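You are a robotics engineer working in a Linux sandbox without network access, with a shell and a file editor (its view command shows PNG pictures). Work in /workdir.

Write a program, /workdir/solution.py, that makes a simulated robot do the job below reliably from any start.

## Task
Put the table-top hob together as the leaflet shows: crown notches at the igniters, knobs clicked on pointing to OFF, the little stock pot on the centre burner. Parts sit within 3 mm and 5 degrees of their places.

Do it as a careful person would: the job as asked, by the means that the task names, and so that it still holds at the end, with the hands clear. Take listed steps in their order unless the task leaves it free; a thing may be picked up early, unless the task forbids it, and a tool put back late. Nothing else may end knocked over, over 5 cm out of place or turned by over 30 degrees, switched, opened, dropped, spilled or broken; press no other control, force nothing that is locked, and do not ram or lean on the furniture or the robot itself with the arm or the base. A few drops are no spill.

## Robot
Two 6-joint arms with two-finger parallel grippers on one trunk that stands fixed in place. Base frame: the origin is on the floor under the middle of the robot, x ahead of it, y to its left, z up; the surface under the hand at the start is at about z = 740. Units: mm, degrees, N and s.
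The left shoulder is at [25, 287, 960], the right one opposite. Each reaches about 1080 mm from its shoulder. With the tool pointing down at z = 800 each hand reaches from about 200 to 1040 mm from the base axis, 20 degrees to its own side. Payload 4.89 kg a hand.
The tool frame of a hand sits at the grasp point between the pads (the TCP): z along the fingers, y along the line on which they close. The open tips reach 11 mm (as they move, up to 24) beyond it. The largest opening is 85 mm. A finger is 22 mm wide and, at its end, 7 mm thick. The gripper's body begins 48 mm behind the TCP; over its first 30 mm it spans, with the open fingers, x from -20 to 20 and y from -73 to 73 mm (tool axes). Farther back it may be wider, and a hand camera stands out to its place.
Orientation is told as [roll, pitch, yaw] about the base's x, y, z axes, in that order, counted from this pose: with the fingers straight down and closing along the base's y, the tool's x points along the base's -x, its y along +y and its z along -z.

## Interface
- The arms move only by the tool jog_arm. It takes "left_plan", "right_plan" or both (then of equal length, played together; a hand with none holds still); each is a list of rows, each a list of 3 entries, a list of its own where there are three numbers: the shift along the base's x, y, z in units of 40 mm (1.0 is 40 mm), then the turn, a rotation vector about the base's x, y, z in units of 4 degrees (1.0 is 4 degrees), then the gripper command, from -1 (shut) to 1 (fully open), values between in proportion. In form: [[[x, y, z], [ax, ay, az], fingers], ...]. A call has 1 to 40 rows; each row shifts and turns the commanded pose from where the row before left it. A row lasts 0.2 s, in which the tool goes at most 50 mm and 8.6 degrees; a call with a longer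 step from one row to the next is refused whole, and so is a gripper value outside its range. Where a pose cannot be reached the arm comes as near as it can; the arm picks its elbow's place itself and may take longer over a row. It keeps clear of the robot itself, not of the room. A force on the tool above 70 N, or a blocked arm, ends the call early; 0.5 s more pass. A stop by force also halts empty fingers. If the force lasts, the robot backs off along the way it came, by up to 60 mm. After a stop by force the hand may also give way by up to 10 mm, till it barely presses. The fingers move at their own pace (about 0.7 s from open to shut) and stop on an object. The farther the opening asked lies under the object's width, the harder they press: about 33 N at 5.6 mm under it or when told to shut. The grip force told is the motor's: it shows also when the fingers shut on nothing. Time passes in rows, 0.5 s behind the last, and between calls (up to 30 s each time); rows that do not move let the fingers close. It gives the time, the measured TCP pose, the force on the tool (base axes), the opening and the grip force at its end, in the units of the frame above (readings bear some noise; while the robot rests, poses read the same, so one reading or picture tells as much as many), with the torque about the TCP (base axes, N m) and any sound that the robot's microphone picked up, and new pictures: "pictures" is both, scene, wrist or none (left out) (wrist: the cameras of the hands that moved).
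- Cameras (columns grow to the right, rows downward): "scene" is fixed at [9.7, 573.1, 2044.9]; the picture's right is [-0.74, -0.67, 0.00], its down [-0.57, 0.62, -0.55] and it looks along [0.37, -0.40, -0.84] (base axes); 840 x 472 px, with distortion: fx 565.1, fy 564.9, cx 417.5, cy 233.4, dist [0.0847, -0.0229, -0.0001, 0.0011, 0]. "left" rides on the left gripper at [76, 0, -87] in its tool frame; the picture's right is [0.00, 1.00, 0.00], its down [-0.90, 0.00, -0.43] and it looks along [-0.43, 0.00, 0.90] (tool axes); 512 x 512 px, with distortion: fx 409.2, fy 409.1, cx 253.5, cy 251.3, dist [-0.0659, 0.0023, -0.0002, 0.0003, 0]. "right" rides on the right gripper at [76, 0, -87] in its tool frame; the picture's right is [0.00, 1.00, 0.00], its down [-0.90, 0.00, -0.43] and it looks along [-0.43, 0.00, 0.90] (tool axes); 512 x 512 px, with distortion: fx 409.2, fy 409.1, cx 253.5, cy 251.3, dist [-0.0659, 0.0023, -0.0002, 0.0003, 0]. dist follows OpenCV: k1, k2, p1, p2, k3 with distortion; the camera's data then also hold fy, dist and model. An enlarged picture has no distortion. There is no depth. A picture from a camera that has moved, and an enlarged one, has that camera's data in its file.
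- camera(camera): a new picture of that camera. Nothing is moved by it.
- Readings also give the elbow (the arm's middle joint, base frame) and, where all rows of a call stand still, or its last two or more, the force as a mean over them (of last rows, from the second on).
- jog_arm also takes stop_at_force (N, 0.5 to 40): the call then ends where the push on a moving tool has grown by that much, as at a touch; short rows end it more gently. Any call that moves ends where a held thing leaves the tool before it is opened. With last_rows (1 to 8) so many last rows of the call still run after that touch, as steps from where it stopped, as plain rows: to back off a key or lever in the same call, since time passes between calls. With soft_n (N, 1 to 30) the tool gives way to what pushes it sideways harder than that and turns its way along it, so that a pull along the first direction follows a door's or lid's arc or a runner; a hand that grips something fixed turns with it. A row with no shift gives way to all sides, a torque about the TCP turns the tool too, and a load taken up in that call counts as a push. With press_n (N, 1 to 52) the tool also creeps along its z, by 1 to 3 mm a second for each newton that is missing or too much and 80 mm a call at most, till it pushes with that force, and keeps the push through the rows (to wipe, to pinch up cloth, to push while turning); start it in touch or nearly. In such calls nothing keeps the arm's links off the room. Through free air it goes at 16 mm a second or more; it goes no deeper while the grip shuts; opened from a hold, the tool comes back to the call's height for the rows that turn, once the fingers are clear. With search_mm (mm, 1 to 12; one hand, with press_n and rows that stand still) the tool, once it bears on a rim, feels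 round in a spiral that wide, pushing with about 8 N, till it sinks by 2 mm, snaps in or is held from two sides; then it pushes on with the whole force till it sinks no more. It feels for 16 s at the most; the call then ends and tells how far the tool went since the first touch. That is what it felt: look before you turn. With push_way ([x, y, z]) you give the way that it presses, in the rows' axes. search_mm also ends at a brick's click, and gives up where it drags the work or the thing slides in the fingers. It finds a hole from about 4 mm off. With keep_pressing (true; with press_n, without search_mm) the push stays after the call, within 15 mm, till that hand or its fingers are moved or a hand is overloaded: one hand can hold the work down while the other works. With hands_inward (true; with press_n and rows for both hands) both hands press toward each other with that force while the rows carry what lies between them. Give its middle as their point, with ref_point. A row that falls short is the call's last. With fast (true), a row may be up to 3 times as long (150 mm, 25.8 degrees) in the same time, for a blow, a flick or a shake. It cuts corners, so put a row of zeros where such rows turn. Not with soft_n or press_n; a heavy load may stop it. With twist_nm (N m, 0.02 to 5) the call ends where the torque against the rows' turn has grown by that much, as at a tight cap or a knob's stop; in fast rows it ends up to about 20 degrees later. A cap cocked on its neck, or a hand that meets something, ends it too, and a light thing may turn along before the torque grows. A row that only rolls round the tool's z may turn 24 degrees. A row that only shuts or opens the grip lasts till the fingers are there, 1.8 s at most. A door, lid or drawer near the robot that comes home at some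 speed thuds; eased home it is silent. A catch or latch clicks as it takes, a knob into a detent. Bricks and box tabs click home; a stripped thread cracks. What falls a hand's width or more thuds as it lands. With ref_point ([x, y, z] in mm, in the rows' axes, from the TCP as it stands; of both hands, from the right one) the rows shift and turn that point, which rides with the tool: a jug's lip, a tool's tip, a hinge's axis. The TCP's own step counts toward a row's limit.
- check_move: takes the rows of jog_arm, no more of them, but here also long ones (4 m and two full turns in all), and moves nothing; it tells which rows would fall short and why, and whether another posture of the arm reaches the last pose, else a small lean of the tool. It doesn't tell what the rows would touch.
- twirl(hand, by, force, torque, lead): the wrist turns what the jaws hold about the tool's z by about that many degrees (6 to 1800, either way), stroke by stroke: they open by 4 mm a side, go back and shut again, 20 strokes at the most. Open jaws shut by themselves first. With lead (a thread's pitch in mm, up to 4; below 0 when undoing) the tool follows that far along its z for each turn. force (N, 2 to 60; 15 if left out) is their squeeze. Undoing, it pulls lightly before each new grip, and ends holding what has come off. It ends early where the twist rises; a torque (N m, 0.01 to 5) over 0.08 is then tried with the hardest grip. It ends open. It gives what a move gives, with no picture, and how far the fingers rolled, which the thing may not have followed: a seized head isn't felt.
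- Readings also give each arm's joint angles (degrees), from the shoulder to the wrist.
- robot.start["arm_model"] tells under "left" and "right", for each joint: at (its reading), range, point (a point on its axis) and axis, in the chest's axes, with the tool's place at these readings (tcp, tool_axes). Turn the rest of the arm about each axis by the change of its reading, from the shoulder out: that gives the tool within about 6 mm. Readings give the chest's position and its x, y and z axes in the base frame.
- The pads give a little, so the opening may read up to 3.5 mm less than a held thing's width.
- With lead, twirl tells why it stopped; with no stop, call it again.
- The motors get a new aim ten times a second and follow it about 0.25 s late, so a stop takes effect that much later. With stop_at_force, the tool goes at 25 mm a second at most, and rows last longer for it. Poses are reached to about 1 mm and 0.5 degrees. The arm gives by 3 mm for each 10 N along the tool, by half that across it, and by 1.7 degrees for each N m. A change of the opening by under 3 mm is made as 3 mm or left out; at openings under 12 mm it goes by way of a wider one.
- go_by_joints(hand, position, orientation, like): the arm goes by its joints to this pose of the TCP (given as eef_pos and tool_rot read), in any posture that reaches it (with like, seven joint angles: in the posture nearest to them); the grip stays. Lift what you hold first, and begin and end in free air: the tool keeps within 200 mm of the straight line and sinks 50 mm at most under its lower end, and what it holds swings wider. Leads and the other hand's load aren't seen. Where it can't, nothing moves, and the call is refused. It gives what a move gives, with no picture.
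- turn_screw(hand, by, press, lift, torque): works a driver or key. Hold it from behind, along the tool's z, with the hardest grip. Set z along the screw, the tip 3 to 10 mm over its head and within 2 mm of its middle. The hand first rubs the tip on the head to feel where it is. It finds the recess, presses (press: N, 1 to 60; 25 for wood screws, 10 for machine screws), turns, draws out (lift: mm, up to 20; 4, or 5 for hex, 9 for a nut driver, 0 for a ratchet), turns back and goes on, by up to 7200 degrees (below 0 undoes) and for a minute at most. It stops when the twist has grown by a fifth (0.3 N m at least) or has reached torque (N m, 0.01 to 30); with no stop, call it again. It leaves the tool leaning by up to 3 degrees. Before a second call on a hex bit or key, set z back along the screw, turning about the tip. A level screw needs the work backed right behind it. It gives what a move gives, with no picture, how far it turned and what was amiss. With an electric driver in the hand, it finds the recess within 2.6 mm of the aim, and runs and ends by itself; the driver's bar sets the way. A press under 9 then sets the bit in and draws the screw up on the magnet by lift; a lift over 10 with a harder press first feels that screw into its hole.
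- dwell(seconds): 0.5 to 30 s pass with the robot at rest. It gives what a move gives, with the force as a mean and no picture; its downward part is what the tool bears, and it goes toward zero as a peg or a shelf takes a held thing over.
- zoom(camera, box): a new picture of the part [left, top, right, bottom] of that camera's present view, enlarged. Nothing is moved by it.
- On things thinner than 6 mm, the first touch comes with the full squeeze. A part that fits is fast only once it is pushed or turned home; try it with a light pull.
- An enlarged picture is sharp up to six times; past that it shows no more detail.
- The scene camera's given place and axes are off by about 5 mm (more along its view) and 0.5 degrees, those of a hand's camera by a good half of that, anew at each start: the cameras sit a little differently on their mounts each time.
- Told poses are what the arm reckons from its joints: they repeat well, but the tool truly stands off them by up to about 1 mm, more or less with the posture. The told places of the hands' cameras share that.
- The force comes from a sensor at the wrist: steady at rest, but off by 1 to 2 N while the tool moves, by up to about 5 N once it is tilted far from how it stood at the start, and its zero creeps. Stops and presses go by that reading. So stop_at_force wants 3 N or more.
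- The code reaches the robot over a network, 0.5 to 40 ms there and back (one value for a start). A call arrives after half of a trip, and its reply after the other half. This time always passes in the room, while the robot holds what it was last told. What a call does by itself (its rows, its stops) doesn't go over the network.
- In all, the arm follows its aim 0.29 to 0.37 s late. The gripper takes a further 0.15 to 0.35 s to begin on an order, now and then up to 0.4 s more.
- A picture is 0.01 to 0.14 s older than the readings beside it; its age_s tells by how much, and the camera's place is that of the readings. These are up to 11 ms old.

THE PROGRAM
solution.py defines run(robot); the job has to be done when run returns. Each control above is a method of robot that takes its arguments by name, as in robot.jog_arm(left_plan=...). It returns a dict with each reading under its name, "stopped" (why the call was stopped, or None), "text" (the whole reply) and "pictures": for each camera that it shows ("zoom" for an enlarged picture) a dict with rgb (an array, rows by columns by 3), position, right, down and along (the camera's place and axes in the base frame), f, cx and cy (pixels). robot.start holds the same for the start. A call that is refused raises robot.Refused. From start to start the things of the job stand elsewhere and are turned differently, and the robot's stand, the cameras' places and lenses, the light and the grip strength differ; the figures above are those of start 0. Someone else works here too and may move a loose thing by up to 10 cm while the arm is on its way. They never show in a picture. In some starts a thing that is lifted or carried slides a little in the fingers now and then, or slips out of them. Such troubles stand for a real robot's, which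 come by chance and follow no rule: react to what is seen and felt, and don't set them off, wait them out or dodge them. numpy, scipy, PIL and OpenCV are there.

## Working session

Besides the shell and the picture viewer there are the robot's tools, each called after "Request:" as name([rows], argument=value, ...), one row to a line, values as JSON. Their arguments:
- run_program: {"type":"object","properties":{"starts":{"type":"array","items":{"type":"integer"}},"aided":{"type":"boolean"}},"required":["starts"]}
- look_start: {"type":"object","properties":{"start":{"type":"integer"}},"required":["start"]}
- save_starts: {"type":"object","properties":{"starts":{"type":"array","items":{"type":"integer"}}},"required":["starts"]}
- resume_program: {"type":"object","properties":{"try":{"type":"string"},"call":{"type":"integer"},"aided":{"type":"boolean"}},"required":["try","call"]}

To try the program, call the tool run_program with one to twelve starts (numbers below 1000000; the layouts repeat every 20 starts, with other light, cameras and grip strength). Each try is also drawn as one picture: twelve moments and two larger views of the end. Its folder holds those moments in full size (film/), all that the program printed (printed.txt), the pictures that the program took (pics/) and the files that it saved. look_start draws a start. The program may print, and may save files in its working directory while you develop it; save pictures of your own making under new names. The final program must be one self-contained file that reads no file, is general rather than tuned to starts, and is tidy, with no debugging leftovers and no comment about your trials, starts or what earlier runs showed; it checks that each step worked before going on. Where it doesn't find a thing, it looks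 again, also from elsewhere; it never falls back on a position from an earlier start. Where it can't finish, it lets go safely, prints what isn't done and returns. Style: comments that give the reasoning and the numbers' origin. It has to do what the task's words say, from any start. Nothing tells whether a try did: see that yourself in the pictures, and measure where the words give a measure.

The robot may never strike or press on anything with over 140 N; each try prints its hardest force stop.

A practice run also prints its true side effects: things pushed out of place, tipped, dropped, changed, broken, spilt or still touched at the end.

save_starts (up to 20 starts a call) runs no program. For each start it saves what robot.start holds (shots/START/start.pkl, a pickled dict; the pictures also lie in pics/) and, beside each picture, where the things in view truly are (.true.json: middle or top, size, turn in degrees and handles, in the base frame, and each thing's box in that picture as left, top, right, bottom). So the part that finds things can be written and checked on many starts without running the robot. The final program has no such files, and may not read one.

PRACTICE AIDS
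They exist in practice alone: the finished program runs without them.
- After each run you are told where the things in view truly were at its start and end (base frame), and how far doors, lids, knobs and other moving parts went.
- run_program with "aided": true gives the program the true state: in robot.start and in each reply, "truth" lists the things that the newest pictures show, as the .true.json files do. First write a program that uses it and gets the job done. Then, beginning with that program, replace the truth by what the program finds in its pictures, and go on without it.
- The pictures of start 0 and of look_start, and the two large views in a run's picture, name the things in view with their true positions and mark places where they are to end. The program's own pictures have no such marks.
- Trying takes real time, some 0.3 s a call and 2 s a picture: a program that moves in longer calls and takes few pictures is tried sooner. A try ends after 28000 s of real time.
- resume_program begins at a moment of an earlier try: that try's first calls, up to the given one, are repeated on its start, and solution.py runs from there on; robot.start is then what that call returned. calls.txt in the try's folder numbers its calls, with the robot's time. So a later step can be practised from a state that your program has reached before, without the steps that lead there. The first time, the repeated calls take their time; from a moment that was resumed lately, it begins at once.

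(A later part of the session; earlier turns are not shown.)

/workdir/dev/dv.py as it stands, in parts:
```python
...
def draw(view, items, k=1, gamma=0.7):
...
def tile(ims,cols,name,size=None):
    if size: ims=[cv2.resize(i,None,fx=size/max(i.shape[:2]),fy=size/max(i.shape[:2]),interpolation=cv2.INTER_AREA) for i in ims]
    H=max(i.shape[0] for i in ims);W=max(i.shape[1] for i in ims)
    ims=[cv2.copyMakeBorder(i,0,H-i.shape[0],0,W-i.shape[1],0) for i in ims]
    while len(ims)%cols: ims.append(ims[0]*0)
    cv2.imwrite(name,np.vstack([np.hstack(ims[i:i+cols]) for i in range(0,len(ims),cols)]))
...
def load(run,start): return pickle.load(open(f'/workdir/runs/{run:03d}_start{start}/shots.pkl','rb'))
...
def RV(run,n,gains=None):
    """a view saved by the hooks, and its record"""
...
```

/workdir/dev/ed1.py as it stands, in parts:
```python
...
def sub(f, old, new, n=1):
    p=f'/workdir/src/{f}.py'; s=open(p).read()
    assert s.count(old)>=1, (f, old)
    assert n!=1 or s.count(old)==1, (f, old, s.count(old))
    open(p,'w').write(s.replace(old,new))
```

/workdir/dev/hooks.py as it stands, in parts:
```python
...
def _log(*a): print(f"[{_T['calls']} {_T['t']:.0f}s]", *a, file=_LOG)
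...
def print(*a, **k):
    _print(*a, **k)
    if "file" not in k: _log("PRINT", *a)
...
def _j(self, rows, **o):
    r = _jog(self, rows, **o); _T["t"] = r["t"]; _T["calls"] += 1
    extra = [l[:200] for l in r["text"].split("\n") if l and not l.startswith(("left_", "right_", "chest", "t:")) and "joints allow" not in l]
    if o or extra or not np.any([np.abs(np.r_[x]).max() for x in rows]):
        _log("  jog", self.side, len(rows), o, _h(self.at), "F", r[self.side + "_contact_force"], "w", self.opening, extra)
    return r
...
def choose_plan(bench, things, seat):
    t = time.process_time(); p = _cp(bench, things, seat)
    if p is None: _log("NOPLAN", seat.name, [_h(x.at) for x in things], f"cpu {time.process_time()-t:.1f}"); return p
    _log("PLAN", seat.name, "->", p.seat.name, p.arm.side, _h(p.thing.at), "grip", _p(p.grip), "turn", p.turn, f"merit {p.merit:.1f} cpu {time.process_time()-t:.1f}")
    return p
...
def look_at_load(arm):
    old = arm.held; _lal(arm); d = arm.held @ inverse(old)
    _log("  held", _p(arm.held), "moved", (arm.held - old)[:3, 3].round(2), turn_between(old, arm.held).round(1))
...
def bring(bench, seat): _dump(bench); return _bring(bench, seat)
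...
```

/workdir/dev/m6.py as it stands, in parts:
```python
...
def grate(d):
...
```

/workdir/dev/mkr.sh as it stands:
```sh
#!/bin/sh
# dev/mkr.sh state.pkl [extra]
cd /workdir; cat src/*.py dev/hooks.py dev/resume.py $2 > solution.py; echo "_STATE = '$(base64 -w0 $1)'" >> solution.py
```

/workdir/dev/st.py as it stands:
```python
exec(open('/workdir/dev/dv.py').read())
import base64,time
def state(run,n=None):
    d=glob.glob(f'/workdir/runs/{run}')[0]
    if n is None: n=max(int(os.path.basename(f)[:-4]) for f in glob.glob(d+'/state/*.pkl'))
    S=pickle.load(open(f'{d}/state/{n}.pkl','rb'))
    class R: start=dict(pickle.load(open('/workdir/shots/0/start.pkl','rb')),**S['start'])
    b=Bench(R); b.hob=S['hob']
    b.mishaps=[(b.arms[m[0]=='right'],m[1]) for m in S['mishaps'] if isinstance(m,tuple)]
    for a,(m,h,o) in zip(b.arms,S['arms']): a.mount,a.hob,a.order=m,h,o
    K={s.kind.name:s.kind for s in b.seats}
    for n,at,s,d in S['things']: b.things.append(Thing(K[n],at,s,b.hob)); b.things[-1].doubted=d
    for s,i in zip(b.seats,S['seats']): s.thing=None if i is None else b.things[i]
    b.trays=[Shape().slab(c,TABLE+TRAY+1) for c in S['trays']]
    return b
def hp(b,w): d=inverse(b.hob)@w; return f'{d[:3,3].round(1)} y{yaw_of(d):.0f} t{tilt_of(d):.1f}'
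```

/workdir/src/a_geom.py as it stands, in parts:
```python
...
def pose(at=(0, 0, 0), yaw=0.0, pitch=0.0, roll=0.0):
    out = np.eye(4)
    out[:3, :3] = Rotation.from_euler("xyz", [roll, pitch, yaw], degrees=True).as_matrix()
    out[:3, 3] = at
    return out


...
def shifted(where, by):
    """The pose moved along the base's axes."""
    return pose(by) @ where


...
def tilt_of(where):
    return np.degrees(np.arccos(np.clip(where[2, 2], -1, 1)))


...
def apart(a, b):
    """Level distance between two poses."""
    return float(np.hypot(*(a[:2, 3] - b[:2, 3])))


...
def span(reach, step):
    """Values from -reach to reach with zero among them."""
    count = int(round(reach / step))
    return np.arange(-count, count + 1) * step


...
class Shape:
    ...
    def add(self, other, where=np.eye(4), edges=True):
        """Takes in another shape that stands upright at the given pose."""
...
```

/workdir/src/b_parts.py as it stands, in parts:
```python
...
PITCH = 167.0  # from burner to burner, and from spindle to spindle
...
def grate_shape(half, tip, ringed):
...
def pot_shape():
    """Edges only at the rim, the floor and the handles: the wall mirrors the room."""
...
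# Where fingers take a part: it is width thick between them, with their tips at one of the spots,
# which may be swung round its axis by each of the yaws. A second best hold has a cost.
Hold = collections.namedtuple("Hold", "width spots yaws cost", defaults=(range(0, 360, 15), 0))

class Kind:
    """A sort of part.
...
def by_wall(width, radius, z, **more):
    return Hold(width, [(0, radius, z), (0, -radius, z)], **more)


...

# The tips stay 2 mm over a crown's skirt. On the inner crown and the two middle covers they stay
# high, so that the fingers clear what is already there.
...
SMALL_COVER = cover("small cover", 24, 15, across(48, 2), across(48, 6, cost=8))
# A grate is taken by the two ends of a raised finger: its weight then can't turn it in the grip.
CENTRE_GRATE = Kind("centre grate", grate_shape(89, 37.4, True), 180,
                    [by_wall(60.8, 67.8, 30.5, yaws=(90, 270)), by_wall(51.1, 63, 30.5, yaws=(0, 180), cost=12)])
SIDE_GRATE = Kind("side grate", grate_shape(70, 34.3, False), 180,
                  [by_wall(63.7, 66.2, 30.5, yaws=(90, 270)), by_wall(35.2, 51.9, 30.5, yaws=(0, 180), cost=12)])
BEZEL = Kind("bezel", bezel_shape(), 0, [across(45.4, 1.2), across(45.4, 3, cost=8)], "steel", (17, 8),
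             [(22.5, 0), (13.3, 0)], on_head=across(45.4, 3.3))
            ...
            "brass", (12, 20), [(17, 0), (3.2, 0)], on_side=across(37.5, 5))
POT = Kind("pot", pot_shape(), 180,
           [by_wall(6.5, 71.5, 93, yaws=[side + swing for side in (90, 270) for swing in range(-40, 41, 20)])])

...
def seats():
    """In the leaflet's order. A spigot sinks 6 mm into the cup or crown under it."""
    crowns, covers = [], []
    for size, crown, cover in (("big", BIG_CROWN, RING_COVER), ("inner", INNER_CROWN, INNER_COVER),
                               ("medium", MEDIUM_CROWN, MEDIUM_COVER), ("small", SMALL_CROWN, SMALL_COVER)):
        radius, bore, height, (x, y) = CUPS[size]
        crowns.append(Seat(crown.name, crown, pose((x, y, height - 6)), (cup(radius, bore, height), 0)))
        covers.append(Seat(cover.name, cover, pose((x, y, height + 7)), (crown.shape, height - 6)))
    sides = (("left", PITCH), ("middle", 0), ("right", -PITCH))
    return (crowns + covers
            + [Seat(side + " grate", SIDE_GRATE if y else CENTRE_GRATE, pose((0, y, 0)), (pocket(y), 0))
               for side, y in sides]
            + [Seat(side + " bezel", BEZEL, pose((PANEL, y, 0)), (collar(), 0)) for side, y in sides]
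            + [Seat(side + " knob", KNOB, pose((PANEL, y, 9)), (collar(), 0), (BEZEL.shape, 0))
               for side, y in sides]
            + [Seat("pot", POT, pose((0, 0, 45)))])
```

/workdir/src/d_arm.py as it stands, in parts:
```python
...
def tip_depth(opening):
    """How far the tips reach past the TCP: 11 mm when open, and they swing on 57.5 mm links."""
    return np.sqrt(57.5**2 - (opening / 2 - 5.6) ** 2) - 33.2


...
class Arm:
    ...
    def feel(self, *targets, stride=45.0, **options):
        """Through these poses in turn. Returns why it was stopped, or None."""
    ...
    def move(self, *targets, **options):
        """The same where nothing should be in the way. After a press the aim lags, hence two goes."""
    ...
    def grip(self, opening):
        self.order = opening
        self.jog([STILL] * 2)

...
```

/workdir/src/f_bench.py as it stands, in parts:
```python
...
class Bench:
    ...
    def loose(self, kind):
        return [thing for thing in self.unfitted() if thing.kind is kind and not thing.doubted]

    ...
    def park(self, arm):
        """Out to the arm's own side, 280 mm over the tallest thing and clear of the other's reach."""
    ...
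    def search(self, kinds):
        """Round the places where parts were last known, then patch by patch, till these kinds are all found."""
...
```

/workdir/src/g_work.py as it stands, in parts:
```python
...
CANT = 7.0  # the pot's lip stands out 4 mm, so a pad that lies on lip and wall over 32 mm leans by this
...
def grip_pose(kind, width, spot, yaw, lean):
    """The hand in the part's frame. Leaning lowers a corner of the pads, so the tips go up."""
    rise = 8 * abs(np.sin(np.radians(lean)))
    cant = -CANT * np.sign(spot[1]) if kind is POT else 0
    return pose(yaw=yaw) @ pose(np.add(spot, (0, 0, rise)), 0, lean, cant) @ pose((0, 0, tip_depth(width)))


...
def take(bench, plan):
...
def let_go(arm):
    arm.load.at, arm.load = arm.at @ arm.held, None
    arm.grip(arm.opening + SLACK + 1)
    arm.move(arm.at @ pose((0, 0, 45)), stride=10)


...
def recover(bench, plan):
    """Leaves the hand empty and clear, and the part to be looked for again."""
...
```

View /tmp/a.png

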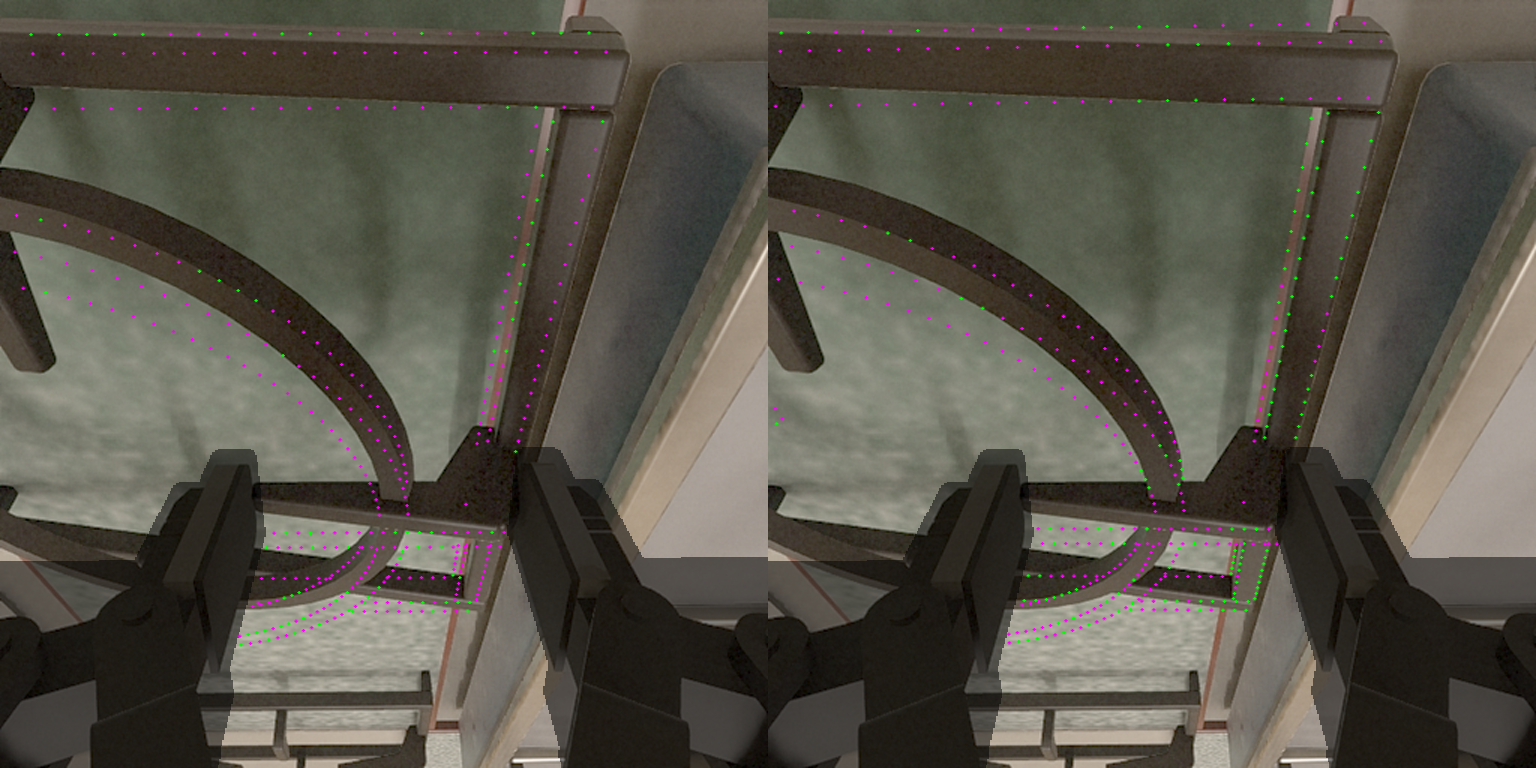

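```bash
cd /workdir && head -5 runs/027_start66/calls.txt | cut -c1-300; ls runs/027_start66; cat > /tmp/g.py <<'E'
import glob,re,sys
for f in sorted(glob.glob('/workdir/runs/0[12]*/log.txt')):
    L=open(f).read().split('\n'); out=[]
    for i,l in enumerate(L):
        m=re.search(r'PLAN (\w+) grate -> .* (left|right) \[.*grip \[(.*?)\] y(\S+) t(\S+)',l)
        if m:
            g=[float(x) for x in m[3].split()]
            s=f"{m[1][0]}{m[2][0].upper()}{'' if m[5]=='0.0' else '/'+m[5][:2]}{'' if 65<abs(g[0])<69 else '(old)' if abs(g[1])<40 else '(y)'}"
            for k in L[i+1:i+40]:
                if 'PLAN' in k or 'RESULT' in k: break
                h=re.search(r'held .* moved \[(.*?)\] \[(.*?)\]',k)
                if h:
                    t=max(abs(float(x)) for x in h[2].split())
                    if t>2: s+=f' sag{t:.0f}'
                if 'PRINT' in k: s+=' INJ' if 'inj' in k else ' DROP' if 'left the' in k else ' !'; break
            out.append(s)
    if any('(old)' not in o for o in out): print(f.split('/')[-2], ', '.join(out))
E
python3 /tmp/g.py
```

```text
1 3.6 s jog_arm
2 5.7 s jog_arm
3 5.7 s zoom
4 9.0 s jog_arm
5 9.0 s zoom
calls.txt
film
film.png
log.txt
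pics
printed.txt
solution.py
state
v
017_start8 lL(old), mR(old) sag10 sag4, rL(y)
018_start8 lR(old), mR !, mR !, mR !, mR !, mR !, mR !, mR !, mR !
019_start8 mR sag5, rL sag3
021_start10 lR, mR !, mR, rL
021_start12 lL, mR, rL
021_start13 lR, mL, rL
021_start15 lL, mR DROP, mR sag5, rL
021_start16 lR, mR, rL
021_start17 lR, mL !, mR, rL
021_start18 lR, mR sag6, rL
021_start19 lL, mR sag7 sag3, rL
021_start5 lR, mL, rL !, rL
021_start7 lR, mR, rL
021_start9 lR, mR, rL
022_start40 lR INJ, lL, mR INJ, rL
022_start41 lR, mL, rL INJ, rL
022_start42 lR INJ, mR INJ, mL, rL
022_start43 lL, mR sag5, rL
022_start44 lL, mR INJ, mR, rL
022_start46 lL, mR/20 sag2 DROP, mR/20, rL
022_start48 lR, mR sag6 INJ, mL sag5, rL sag3
022_start53 lR INJ, lR !, lL !, lL !, lR !, lL !, lR !, lL !
022_start54 lR, mR INJ
027_start60 lR, mL, rL
027_start62 lR, mR, rL
027_start63 lL, mR sag6, rL
027_start65 lR, mR sag8 DROP, mR DROP, mL sag5, rL DROP, rL
027_start66 lL, mR/20 !, mR/20 sag8 !, mR/20 DROP, mR/20(y) sag7 DROP, mR/20 sag8 !, mR/20 !, mR/20(y) sag6 DROP, mR/30 INJ, rL
027_start67 lR, mR, rL
027_start69 lR, mR, rL
027_start70 lR, mR, rL
027_start72 lL, mR, rL(y) sag2
027_start73 lR INJ, lR, mL, rL
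027_start74 lR, mR, rL INJ, rL
027_start75 lL, mR, rL
```

```bash
cd /workdir && cat dev/resume.py dev/one.py; ls runs/027_start66/state | sort -n | tr '\n' ' '; python3 - <<'E'
import pickle
S=pickle.load(open('/workdir/shots/0/start.pkl','rb')); print(S.keys())
E
grep -rh "grip_force" runs/00*/printed.txt runs/00*/log.txt 2>/dev/null | head -5 | cut -c1-200
```

```text
# ======== resume harness
import base64
class _Proxy:
    def __init__(self, robot, start): self._r, self.start = robot, start
    def __getattr__(self, k): return getattr(self._r, k)
def _restore(robot):
    S = pickle.loads(base64.b64decode(_STATE))
    start = dict(robot.start if "left_eef_pos" in robot.start else robot.dwell(seconds=0.5)); start.update(S["start"])
    for p in start["pictures"].values(): p["rgb"] = np.zeros((512, 512, 3))
    b = Bench(_Proxy(robot, start)); b.hob = S["hob"]; b.mishaps = [(b.arms[m[0] == "right"], m[1]) for m in S["mishaps"] if isinstance(m, tuple)]
    for a, (m, h, o) in zip(b.arms, S["arms"]): a.mount, a.hob, a.order = m, h, o
    for a, g in zip(b.arms, S.get('gains', [])): a.gains = g
    K = {s.kind.name: s.kind for s in b.seats}
    for n, at, s, d in S["things"]:
        b.things.append(Thing(K[n], at, s, b.hob)); b.things[-1].doubted = d
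    for s, i in zip(b.seats, S["seats"]): s.thing = None if i is None else b.things[i]
    b.trays = [Shape().slab(c, TABLE + TRAY + 1) for c in S["trays"]]
    b.busy = {a.side: a for a in b.arms}.get(S["busy"])
    return b
def _go(b):
    b.find_hob = lambda: None; b.calibrate = lambda arm: None
    assemble(b); b.park(b.busy or b.arms[0])
def run(robot):
    try: _go(_restore(robot))
    except Exception:
        _log(traceback.format_exc()); raise

class _Stop(Exception): pass
_bring2 = bring
def bring(bench, seat):
    _bring2(bench, seat)
    if seat.thing: raise _Stop
def _go(b):
    b.find_hob = lambda: None; b.calibrate = lambda arm: None
    try: assemble(b)
    except _Stop: pass
    except Hitch as h: print(h)
    b.park(b.busy or b.arms[0])
36.pkl 155.pkl 177.pkl 199.pkl 221.pkl 241.pkl 262.pkl 282.pkl 303.pkl 325.pkl 337.pkl 346.pkl 358.pkl 367.pkl 387.pkl 409.pkl 423.pkl 481.pkl 492.pkl 550.pkl 561.pkl 619.pkl 630.pkl 688.pkl 699.pkl 757.pkl 770.pkl 828.pkl 839.pkl 897.pkl 915.pkl 925.pkl 948.pkl 958.pkl 967.pkl 989.pkl 1006.pkl 1016.pkl 1039.pkl 1049.pkl 1058.pkl 1080.pkl 1103.pkl 1125.pkl dict_keys(['stopped', 'text', 't', 'left_eef_pos', 'left_tool_rot', 'left_contact_force', 'left_moment', 'left_grip_width', 'left_grip_force', 'left_joint angles', 'left_elbow', 'right_eef_pos', 'right_tool_rot', 'right_contact_force', 'right_moment', 'right_grip_width', 'right_grip_force', 'right_joint angles', 'right_elbow', 'chest position', 'chest axes', 'pictures', 'arm_model'])
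left_grip_force: 0.0
right_grip_force: 0.1
left_grip_force: 0.1
right_grip_force: 0.1
left_grip_force: 0.1
```

```bash
cd /workdir && cat > /tmp/a.py <<'E'
exec(open('/workdir/dev/dv.py').read())
ims=[]
for run,n in (('027_start66',418),('027_start66',905),('027_start65',431),('027_start65',450)):
    v=RV(run,n); r=v.r
    im=draw(v,[],1,.45); v.blocked[:]=0; im=draw(v,[],1,.45)
    ims.append(cv2.resize(im[260:480,110:430],None,fx=2.4,fy=2.4,interpolation=cv2.INTER_CUBIC))
tile(ims,2,'/tmp/a.png')
E
python3 /tmp/a.py
```

```text
(no output)
```

View /tmp/a.png

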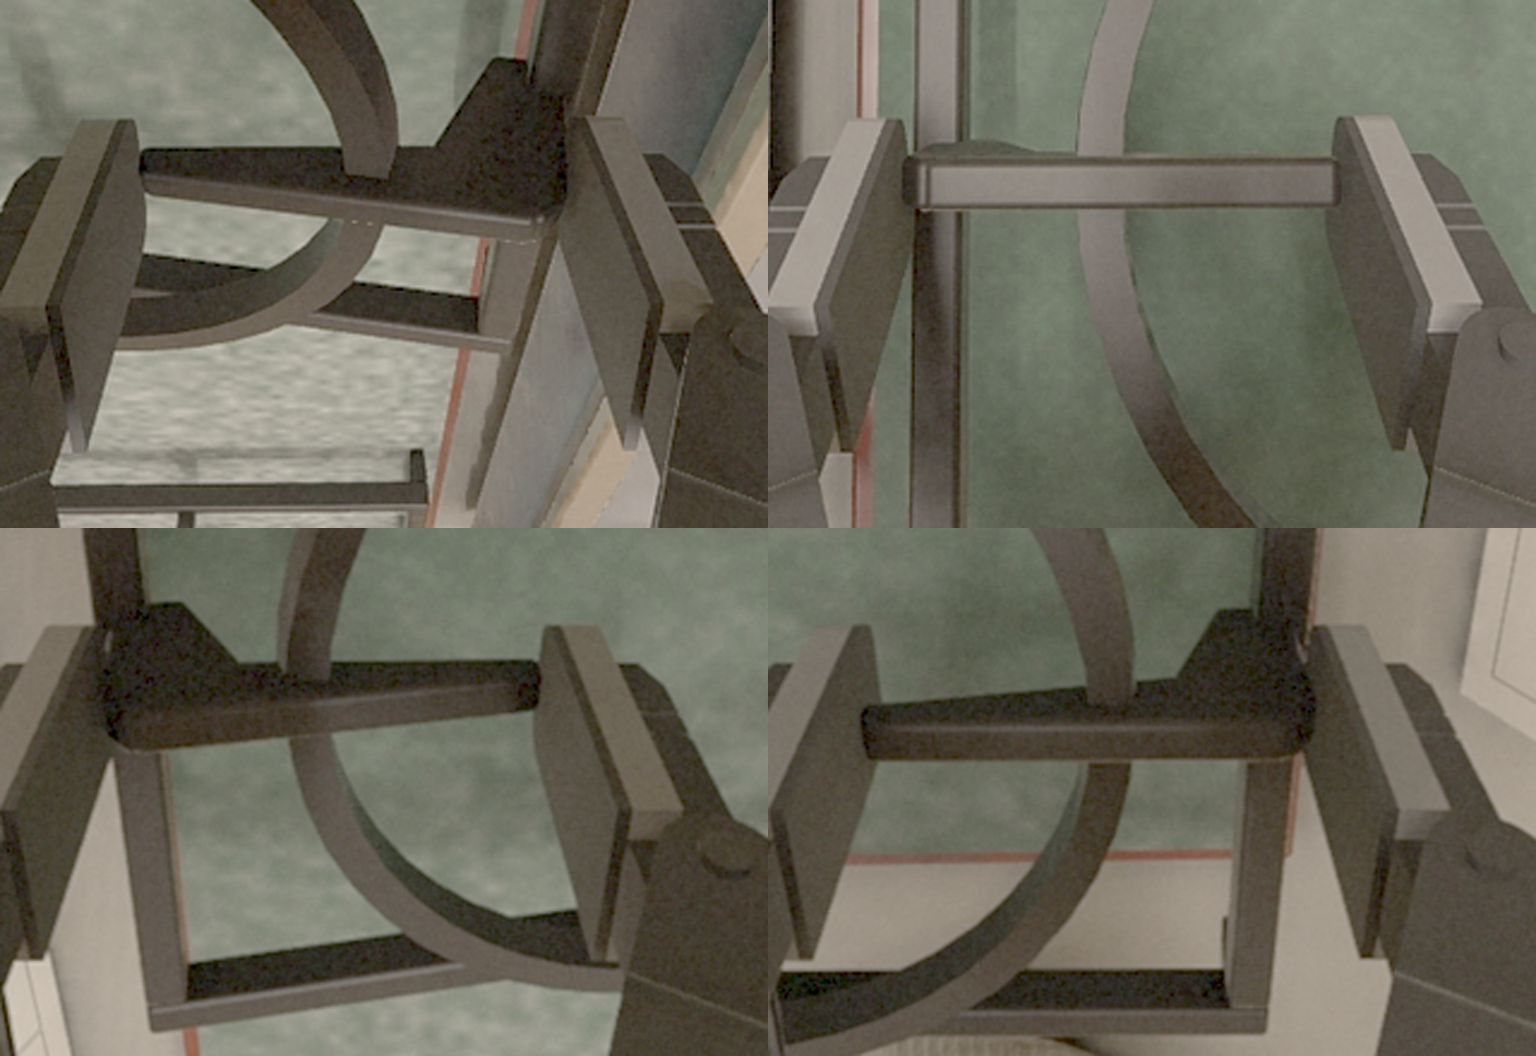

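```bash
cd /workdir && cat dev/ed1.py | head -20; grep -n "grip_pose\|CANT\|\.width" src/*.py | cut -c1-170
```

```text
import re
def sub(f, old, new, n=1):
    p=f'/workdir/src/{f}.py'; s=open(p).read()
    assert s.count(old)>=1, (f, old)
    assert n!=1 or s.count(old)==1, (f, old, s.count(old))
    open(p,'w').write(s.replace(old,new))
src/d_arm.py:65:        self.width = None  # how thick it is between them
src/g_work.py:7:CANT = 7.0  # the pot's lip stands out 4 mm, so a pad that lies on lip and wall over 32 mm leans by this
src/g_work.py:18:def grip_pose(kind, width, spot, yaw, lean):
src/g_work.py:21:    cant = -CANT * np.sign(spot[1]) if kind is POT else 0
src/g_work.py:51:        hand = where @ grip_pose(thing.kind, hold.width, spot, yaw, lean)
src/g_work.py:53:            grips.append((spot, yaw, rate(bench, arm, thing, hand, hold.width, opening), hand))
src/g_work.py:66:                grip = grip_pose(kind, hold.width, spot, yaw, lean)
src/g_work.py:70:                                   arm, thing, hold.width, grip, seat, put_yaw - yaw)
src/g_work.py:115:    corner = pose(((inset - 11) * np.sign(sin * cos), 0, tip_depth(hold.width) - inset))
src/g_work.py:120:            picks.append((rate(bench, arm, thing, hand, hold.width, ROOM), yaw, hand))
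src/g_work.py:130:        put_merit = rate(bench, arm, thing, end @ grip, hold.width, SLACK)
src/g_work.py:134:            yield Plan(merit + put_merit - cost, arm, thing, hold.width, grip,
src/g_work.py:162:    arm.order = plan.width + ROOM
src/g_work.py:177:    arm.load, arm.width, arm.held, arm.origin = thing, plan.width, inverse(arm.at) @ thing.at, arm.at
src/g_work.py:178:    if abs(arm.opening - plan.width) > 3:
src/g_work.py:184:    return arm.load is not None and arm.opening > max(0.8, arm.width - 6)
src/g_work.py:193:    tips = arm.at @ pose((0, 0, 5 - tip_depth(arm.width)))
src/g_work.py:230:        return seat.kind.shape.top - apply(inverse(arm.held), (0, 0, -tip_depth(arm.width)))[2]
src/g_work.py:241:    fingers = apply(hand, hand_points(round(arm.width), 3))
src/g_work.py:304:            fingers = apply(hand, hand_points(round(arm.width + SLACK), 3))
```

```bash
cd /workdir && cat > /tmp/e.py <<'E'
exec(open('/workdir/dev/ed1.py').read())
sub('b_parts','''# which may be swung round its axis by each of the yaws. A second best hold has a cost.
Hold = collections.namedtuple("Hold", "width spots yaws cost", defaults=(range(0, 360, 15), 0))''',
'''# which may be swung round its axis by each of the yaws. A second best hold has a cost, and with a
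# cant the hand leans away from the part's axis by so many degrees.
Hold = collections.namedtuple("Hold", "width spots yaws cost cant", defaults=(range(0, 360, 15), 0, 0))''')
sub('b_parts','''# A grate is taken by the two ends of a raised finger: its weight then can't turn it in the grip.
CENTRE_GRATE = Kind("centre grate", grate_shape(89, 37.4, True), 180,
                    [by_wall(60.8, 67.8, 30.5, yaws=(90, 270)), by_wall(51.1, 63, 30.5, yaws=(0, 180), cost=12)])
SIDE_GRATE = Kind("side grate", grate_shape(70, 34.3, False), 180,
                  [by_wall(63.7, 66.2, 30.5, yaws=(90, 270)), by_wall(35.2, 51.9, 30.5, yaws=(0, 180), cost=12)])''',
'''# A grate is taken between the tip of a raised finger and the frame. The cant keeps the inner pad 2 mm
# over the covers and brings the outer one down to the frame, so that the squeeze itself holds the
# grate level. Along its long sides there is room only for a weaker hold, by the finger's two ends.
CENTRE_GRATE = Kind("centre grate", grate_shape(89, 37.4, True), 180,
                    [by_wall(65.4, 66.7, 23.3, yaws=(90, 270), cant=12),
                     by_wall(51.1, 63, 30.5, yaws=(0, 180), cost=20)])
SIDE_GRATE = Kind("side grate", grate_shape(70, 34.3, False), 180,
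                  [by_wall(68.5, 65.2, 23.1, yaws=(90, 270), cant=12),
                   by_wall(35.2, 51.9, 30.5, yaws=(0, 180), cost=20)])''')
sub('b_parts','''POT = Kind("pot", pot_shape(), 180,
           [by_wall(6.5, 71.5, 93, yaws=[side + swing for side in (90, 270) for swing in range(-40, 41, 20)])])''',
'''# The pot's lip stands out 4 mm, so a pad that lies on lip and wall over 32 mm leans by 7 degrees.
POT = Kind("pot", pot_shape(), 180,
           [by_wall(6.5, 71.5, 93, cant=7, yaws=[side + swing for side in (90, 270) for swing in span(40, 20)])])''')
sub('g_work','''CANT = 7.0  # the pot's lip stands out 4 mm, so a pad that lies on lip and wall over 32 mm leans by this
''','')
sub('g_work','''def grip_pose(kind, width, spot, yaw, lean):''','''def grip_pose(hold, spot, yaw, lean):''')
sub('g_work','''    cant = -CANT * np.sign(spot[1]) if kind is POT else 0
    return pose(yaw=yaw) @ pose(np.add(spot, (0, 0, rise)), 0, lean, cant) @ pose((0, 0, tip_depth(width)))''',
'''    tips = pose(np.add(spot, (0, 0, rise)), 0, lean, -hold.cant * np.sign(spot[1]))
    return pose(yaw=yaw) @ tips @ pose((0, 0, tip_depth(hold.width)))''')
sub('g_work','grip_pose(thing.kind, hold.width, spot, yaw, lean)','grip_pose(hold, spot, yaw, lean)')
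sub('g_work','grip_pose(kind, hold.width, spot, yaw, lean)','grip_pose(hold, spot, yaw, lean)')
E
python3 /tmp/e.py
sed -i 's/"F", r\[self.side + "_contact_force"\], "w", self.opening, extra)/"F", r[self.side + "_contact_force"], "w", self.opening, "g", r[self.side + "_grip_force"], extra)/' dev/hooks.py
cat > /tmp/a.py <<'E'
exec(open('/workdir/dev/st.py').read())
import re
for d in sorted(glob.glob('/workdir/runs/027_*')+glob.glob('/workdir/runs/021_*')):
    L=open(d+'/log.txt').read()
    out=[]
    for name in ('left','middle','right'):
        m=re.search(r'\[(\d+) \d+s\] PLAN %s grate'%name,L)
        if not m or not os.path.exists(f'{d}/state/{m[1]}.pkl'): continue
        b=state(os.path.basename(d),int(m[1])); seat=next(s for s in b.seats if s.name==name+' grate')
        p=choose_plan(b,b.loose(seat.kind),seat)
        out.append('none' if p is None else f'{p.arm.side[0]} x{p.grip[0,3]:.0f} y{p.grip[1,3]:.0f} t{tilt_of(p.grip):.0f} turn{p.turn} m{p.merit:.0f}')
    print(os.path.basename(d), b.hob[:2,3].round(), ' | '.join(out))
E
python3 /tmp/a.py
```

```text
021_start10 [588.  70.] l x0 y52 t0 turn0 m-0 | r x70 y-0 t12 turn-180 m18 | l x0 y-52 t0 turn0 m-0
021_start12 [688. 170.] l x69 y-0 t12 turn-180 m18 | r x-4 y-63 t10 turn0 m-3 | l x0 y52 t0 turn180 m-4
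021_start13 [538. -31.] l x69 y-0 t12 turn0 m18 | r x70 y-0 t12 turn0 m17 | l x69 y-0 t12 turn0 m18
021_start15 [687.  70.] l x-0 y-52 t0 turn-180 m-0 | r x0 y-63 t0 turn0 m-1 | l x0 y52 t0 turn-180 m-0
021_start16 [588.  19.] l x0 y52 t0 turn0 m-0 | r x0 y-63 t0 turn0 m-0 | l x0 y-52 t0 turn0 m-1
021_start17 [587.  70.] l x0 y52 t0 turn0 m-0 | r x0 y-63 t0 turn0 m-0 | l x0 y-52 t0 turn0 m-0
021_start18 [588.  20.] l x69 y-0 t12 turn0 m18 | r x0 y-63 t0 turn0 m-0 | l x-69 y0 t12 turn0 m18
021_start19 [688.  19.] l x0 y52 t0 turn0 m-0 | r x0 y63 t0 turn-180 m-0 | l x0 y-52 t0 turn0 m-0
021_start4 [688.  19.] 
021_start5 [588.  70.] l x0 y52 t0 turn0 m-0 | r x0 y-63 t0 turn0 m-0 | l x0 y-52 t0 turn0 m-0
021_start7 [640. -31.] l x0 y52 t0 turn0 m-0 | r x0 y-63 t0 turn0 m-0 | l x0 y-52 t0 turn0 m-1
021_start9 [638.  22.] l x0 y52 t0 turn0 m-0 | r x0 y63 t0 turn180 m-4 | l x0 y-52 t0 turn0 m-1
027_start60 [587.  20.] l x0 y52 t0 turn0 m-0 | r x0 y-63 t0 turn0 m-0 | l x0 y-52 t0 turn0 m-1
027_start62 [637.  21.] l x0 y52 t0 turn0 m-6 | r x0 y-63 t0 turn0 m-0 | l x0 y-52 t0 turn0 m-1
027_start63 [688. 118.] l x0 y-52 t0 turn0 m-0 | r x4 y63 t10 turn-180 m-3 | l x0 y-52 t0 turn0 m-0
027_start65 [588.  70.] l x0 y52 t0 turn0 m-0 | r x0 y-63 t0 turn0 m-0 | l x0 y-52 t0 turn0 m-0
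027_start66 [739. 120.] l x-4 y-52 t10 turn0 m-6 | r x-7 y-63 t20 turn0 m-5 | l x-4 y-52 t10 turn0 m-3
027_start67 [638. -31.] l x0 y52 t0 turn0 m-0 | r x0 y-63 t0 turn0 m-0 | l x0 y-52 t0 turn0 m-1
027_start69 [638.  20.] l x0 y52 t0 turn0 m-0 | r x0 y63 t0 turn180 m-4 | l x0 y-52 t0 turn0 m-1
027_start70 [589.  70.] l x0 y52 t0 turn0 m-0 | r x70 y-0 t12 turn-180 m18 | l x0 y-52 t0 turn0 m-0
027_start72 [688. 170.] l x69 y-0 t12 turn-180 m18 | r x-4 y-63 t10 turn0 m-3 | l x0 y52 t0 turn180 m-4
027_start73 [538. -30.] l x69 y-0 t12 turn0 m17 | r x70 y-0 t12 turn0 m17 | r x0 y-52 t0 turn0 m-0
027_start74 [588. 120.] l x0 y-52 t0 turn0 m-0 | r x0 y63 t0 turn180 m-4 | l x0 y-52 t0 turn0 m-0
027_start75 [688.  70.] l x0 y52 t0 turn0 m-0 | r x0 y-63 t0 turn0 m-1 | l x0 y-52 t0 turn0 m-0
```

```bash
cd /workdir && cat > /tmp/e.py <<'E'
exec(open('/workdir/dev/ed1.py').read())
s=open('/workdir/src/b_parts.py').read()
a=s.index('# A grate is taken between the tip'); b=s.index('BEZEL = Kind')
s=s[:a]+'''# The side grates weigh only 4 N, so for them a level hand on the two ends of a finger will also do.
CENTRE_GRATE = grate("centre grate", 89, 37.4, True)
SIDE_GRATE = grate("side grate", 70, 34.3, False, by_wall(63.7, 66.2, 30.5, yaws=(90, 270), cost=3))
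'''+s[b:]
s=s.replace('''# The tips stay 2 mm over a crown's skirt.''','''def grate(name, half, tip, ringed, *others):
    """Taken between a raised finger's tip and the frame, so that the squeeze itself holds it level.

    The inner pad stays 2 mm over the covers; the hand is canted till the outer one is 13.5 mm lower.
    """
    holds = []
    for frame, yaws in ((98.7, (90, 270)), (half - 0.2, (0, 180))):
        slope = 13.5 / (frame - tip + 3)
        inner = tip + 0.3 - 13.8 * slope  # the pad reaches 13.8 mm under the tip's top corner
        holds.append(by_wall(np.hypot(frame - inner, 13.5), (frame + inner) / 2, 23.3, yaws=yaws,
                             cant=np.degrees(np.arctan(slope))))
    return Kind(name, grate_shape(half, tip, ringed), 180, holds + list(others))


# The tips stay 2 mm over a crown's skirt.''')
s=s.replace('''    sides = (("left", PITCH), ("middle", 0), ("right", -PITCH))
''','''    sides = (("middle", 0), ("left", PITCH), ("right", -PITCH))  # the middle grate needs room at its sides
''')
open('/workdir/src/b_parts.py','w').write(s)
E
python3 /tmp/e.py
cat > /tmp/a.py <<'E'
exec(open('/workdir/dev/st.py').read())
import re
print(CENTRE_GRATE.holds, SIDE_GRATE.holds)
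for d in sorted(glob.glob('/workdir/runs/027_*')+glob.glob('/workdir/runs/021_*')+glob.glob('/workdir/runs/022_*')):
    L=open(d+'/log.txt').read()
    out=[]
    m=re.search(r'\[(\d+) \d+s\] PLAN left grate',L)
    if not m or not os.path.exists(f'{d}/state/{m[1]}.pkl'): continue
    b=state(os.path.basename(d),int(m[1])); b.mishaps=[]
    for seat in b.seats[8:11]:
        p=choose_plan(b,b.loose(seat.kind),seat)
        out.append('none' if p is None else f'{p.arm.side[0]} x{p.grip[0,3]:.0f} y{p.grip[1,3]:.0f} t{tilt_of(p.grip):.0f} turn{p.turn} m{p.merit:.0f}')
        if p: seat.thing=p.thing; p.thing.at=b.hob@seat.at
    print(os.path.basename(d), b.hob[:2,3].round(), ' | '.join(out))
E
cat > /tmp/fix.py <<'E'
s=open('/workdir/dev/st.py').read()
print(s.count('zip(b.seats'))
E
python3 /tmp/a.py
```

```text
[Hold(width=np.float64(65.30790244737246), spots=[(0, 66.75132192846034, 23.3), (0, -66.75132192846034, 23.3)], yaws=(90, 270), cost=0, cant=np.float64(11.857218797146311)), Hold(width=np.float64(56.171038206743155), spots=[(0, 61.537683823529406, 23.3), (0, -61.537683823529406, 23.3)], yaws=(0, 180), cost=0, cant=np.float64(13.937073026911055))] [Hold(width=np.float64(68.21332123725345), spots=[(0, 65.26795252225519, 23.3), (0, -65.26795252225519, 23.3)], yaws=(90, 270), cost=0, cant=np.float64(11.326279343623197)), Hold(width=np.float64(42.25361997603803), spots=[(0, 49.78051948051947, 23.3), (0, -49.78051948051947, 23.3)], yaws=(0, 180), cost=0, cant=np.float64(19.323184318161783)), Hold(width=63.7, spots=[(0, 66.2, 30.5), (0, -66.2, 30.5)], yaws=(90, 270), cost=3, cant=0)]
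021_start10 [588.  70.] r x70 y-0 t12 turn-180 m18 | l x0 y57 t19 turn0 m20 | r x0 y-57 t19 turn0 m20
021_start12 [688. 170.] l x-3 y66 t17 turn0 m17 | l x0 y57 t19 turn0 m20 | l x69 y-0 t11 turn0 m18
021_start13 [538. -31.] l x0 y66 t14 turn0 m19 | l x0 y57 t19 turn0 m20 | r x0 y-57 t19 turn0 m20
021_start15 [687.  70.] r x-3 y-66 t17 turn0 m4 | l x-0 y-57 t19 turn-180 m20 | l x-66 y0 t0 turn0 m12
021_start16 [588.  19.] r x0 y-66 t14 turn0 m20 | l x0 y57 t19 turn0 m20 | r x0 y-57 t19 turn0 m20
021_start17 [587.  70.] l x0 y66 t14 turn0 m20 | l x0 y57 t19 turn0 m20 | r x0 y-57 t19 turn0 m20
021_start18 [588.  20.] r x0 y-66 t14 turn0 m20 | l x0 y57 t19 turn0 m20 | l x69 y-0 t11 turn0 m18
021_start19 [688.  19.] r x0 y66 t14 turn-180 m20 | l x0 y57 t19 turn0 m20 | l x-66 y0 t0 turn0 m11
021_start5 [588.  70.] l x0 y66 t14 turn0 m20 | l x0 y57 t19 turn0 m20 | r x0 y-57 t19 turn0 m20
021_start7 [640. -31.] r x0 y-66 t14 turn0 m20 | l x0 y57 t19 turn0 m20 | r x0 y-57 t19 turn0 m20
021_start9 [638.  22.] l x-3 y66 t17 turn0 m17 | l x0 y57 t19 turn0 m20 | r x0 y-57 t19 turn0 m20
022_start40 [589.  20.] r x0 y-66 t14 turn0 m20 | l x0 y57 t19 turn0 m20 | r x0 y-57 t19 turn0 m20
022_start41 [588.  70.] r x0 y-66 t14 turn0 m20 | l x0 y57 t19 turn0 m20 | r x0 y-57 t19 turn0 m20
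022_start42 [638.  20.] l x-3 y66 t17 turn0 m17 | l x0 y57 t19 turn0 m20 | r x0 y-57 t19 turn0 m20
022_start43 [687. 120.] l x-3 y66 t17 turn0 m17 | l x0 y57 t19 turn0 m20 | l x0 y57 t19 turn180 m16
022_start44 [639. 170.] l x0 y66 t14 turn0 m20 | l x0 y57 t19 turn0 m20 | l x0 y-57 t19 turn0 m19
022_start46 [738. 121.] l x-7 y66 t24 turn0 m12 | l x-66 y0 t0 turn0 m15 | l x-10 y-57 t35 turn0 m9
022_start48 [588. -30.] r x0 y66 t14 turn0 m19 | l x0 y57 t19 turn0 m20 | l x-69 y0 t11 turn0 m19
022_start53 [538. -30.] l x0 y66 t14 turn0 m19 | l x0 y57 t19 turn0 m20 | r x0 y-57 t19 turn0 m20
022_start54 [589. 120.] l x0 y66 t14 turn0 m20 | l x0 y57 t19 turn0 m20 | r x0 y-57 t19 turn0 m20
027_start60 [587.  20.] r x0 y-66 t14 turn0 m20 | l x0 y57 t19 turn0 m20 | r x0 y-57 t19 turn0 m20
027_start62 [637.  21.] l x-3 y66 t17 turn0 m17 | l x0 y57 t19 turn0 m20 | r x0 y-57 t19 turn0 m20
027_start63 [688. 118.] l x3 y-66 t17 turn-180 m17 | l x0 y57 t19 turn0 m20 | l x0 y57 t19 turn180 m16
027_start65 [588.  70.] l x0 y66 t14 turn0 m20 | l x0 y57 t19 turn0 m20 | r x0 y-57 t19 turn0 m20
027_start66 [739. 120.] l x-7 y66 t24 turn0 m13 | l x-66 y0 t0 turn0 m15 | l x-66 y0 t0 turn0 m11
027_start67 [638. -31.] r x0 y-66 t14 turn0 m20 | l x0 y57 t19 turn0 m20 | r x0 y-57 t19 turn0 m20
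027_start69 [638.  20.] l x-3 y66 t17 turn0 m17 | l x0 y57 t19 turn0 m20 | r x0 y-57 t19 turn0 m20
027_start70 [589.  70.] r x70 y-0 t12 turn-180 m18 | l x0 y57 t19 turn0 m20 | r x0 y-57 t19 turn0 m20
027_start72 [688. 170.] r x-3 y-66 t17 turn0 m17 | l x0 y57 t19 turn0 m20 | l x0 y57 t19 turn-180 m18
027_start73 [538. -30.] l x0 y66 t14 turn0 m19 | l x0 y57 t19 turn0 m20 | r x0 y-57 t19 turn0 m20
027_start74 [588. 120.] l x0 y66 t14 turn0 m20 | l x0 y57 t19 turn0 m20 | r x0 y-57 t19 turn0 m20
027_start75 [688.  70.] l x-7 y66 t24 turn0 m13 | l x0 y57 t19 turn0 m20 | l x-66 y0 t0 turn0 m11
```

```bash
cd /workdir && python3 - <<'E'
s=open('dev/resume.py').read()
s=s.replace('''    for s, i in zip(b.seats, S["seats"]): s.thing = None if i is None else b.things[i]
''','''    for t in [b.things[i] for i in S["seats"] if i is not None]:
        min((s for s in b.seats if s.kind is t.kind), key=lambda s: apart(b.hob @ s.at, t.at)).thing = t
''')
open('dev/resume.py','w').write(s)
s=open('dev/st.py').read()
s=s.replace('''    for s,i in zip(b.seats,S['seats']): s.thing=None if i is None else b.things[i]
''','''    for t in [b.things[i] for i in S["seats"] if i is not None]:
        min((s for s in b.seats if s.kind is t.kind), key=lambda s: apart(b.hob @ s.at, t.at)).thing = t
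''')
open('dev/st.py','w').write(s)
E
cat > dev/x_grate.py <<'E'

def _go(b):
    seat = b.seats[8]; thing = b.loose(seat.kind)[0]
    plan = choose_plan(b, [thing], seat); arm = plan.arm
    try:
        take(b, plan)
        arm.move(shifted(arm.at, (0, 0, 14)), stride=8); look_at_load(arm)
        w = arm.opening
        for under in (99, 4, 2.5, 1.2):
            arm.grip(max(0, w + 1 - under)); _log("UNDER", under, arm.opening, arm.reply[arm.side + "_grip_force"])
            p = arm.at
            for k in range(3): arm.feel(shifted(p, (0, 0, 25)), p, stride=25)
            look_at_load(arm)
        arm.order = 0
        arm.feel(arm.origin, stride=3, stop_at_force=4); let_go(arm)
    except Hitch as h:
        print(h); recover(b, plan)
    for seat in b.seats[8:11]:
        for k in range(3):
            if not seat.thing:
                b.search([seat.kind])
                try: bring(b, seat)
                except Hitch as h: print(h)
    b.park(b.busy)
E
sh dev/mkr.sh runs/027_start66/state/387.pkl dev/x_grate.py
```

```text
(no output)
```

Request:
resume_program(try="027_start66", call=387)

```text
start 66: the program ran to its end; ended at 1350 s after 197 calls; force stops 0; side effects: none; picture: runs/028_start66/film.png
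truly, at the start (base frame, mm): table-top hob middle [705.0, 120.0, 781.0], turned -90.0 degrees; small burner crown middle [760.0, -307.0, 758.0], turned -20.0 degrees; small burner cover middle [845.0, -213.0, 755.0], turned -90.0 degrees; medium burner crown middle [760.0, -213.0, 758.0], turned 140.0 degrees; medium burner cover middle [845.0, -307.0, 755.0], turned -90.0 degrees; big burner crown middle [627.0, 490.0, 758.0], turned 70.0 degrees; ring burner cover middle [763.0, 490.0, 755.0], turned -90.0 degrees; inner burner crown middle [857.0, 535.0, 758.0], turned -90.0 degrees; inner burner cover middle [857.0, 450.0, 755.0], turned -90.0 degrees; side grate middle [975.0, 317.0, 771.0], turned -90.0 degrees; ringed centre grate middle [975.0, -55.0, 771.0], turned -90.0 degrees; side grate middle [975.0, 142.0, 771.0], turned -90.0 degrees; knob bezel middle [657.0, -424.0, 744.0], turned -33.0 degrees; knob bezel middle [672.0, -208.0, 753.0], turned -15.0 degrees; knob bezel middle [673.0, -329.0, 753.0], turned -90.0 degrees; little stock pot middle [1005.0, -293.0, 803.0], turned -90.0 degrees
truly, at the end (base frame, mm): table-top hob middle [705.0, 120.0, 781.0], turned -90.0 degrees; small burner crown middle [738.0, 288.0, 816.0], turned -90.0 degrees; small burner cover middle [738.0, 288.0, 826.0], turned -118.0 degrees; medium burner crown middle [738.0, -47.0, 816.0], turned -90.0 degrees; medium burner cover middle [738.0, -46.0, 826.0], turned -75.0 degrees; big burner crown middle [739.0, 120.0, 816.0], turned -90.0 degrees; ring burner cover middle [739.0, 119.0, 826.0], turned -105.0 degrees; inner burner crown middle [738.0, 120.0, 821.0], turned -105.0 degrees; inner burner cover middle [739.0, 120.0, 831.0], turned -90.0 degrees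; side grate middle [738.0, -47.0, 825.0], turned -90.0 degrees; ringed centre grate middle [983.0, -71.0, 771.0], turned -90.0 degrees; side grate middle [737.0, 287.0, 825.0], turned -90.0 degrees; knob bezel middle [672.0, -208.0, 753.0], turned -15.0 degrees; knob bezel middle [673.0, -329.0, 753.0], turned -90.0 degrees; little stock pot middle [1005.0, -293.0, 803.0], turned -90.0 degrees; brass control knob middle [549.0, -179.0, 761.0], turned -69.0 degrees
it isn't where it was
there is no way to grip it
there is no way to grip it
```

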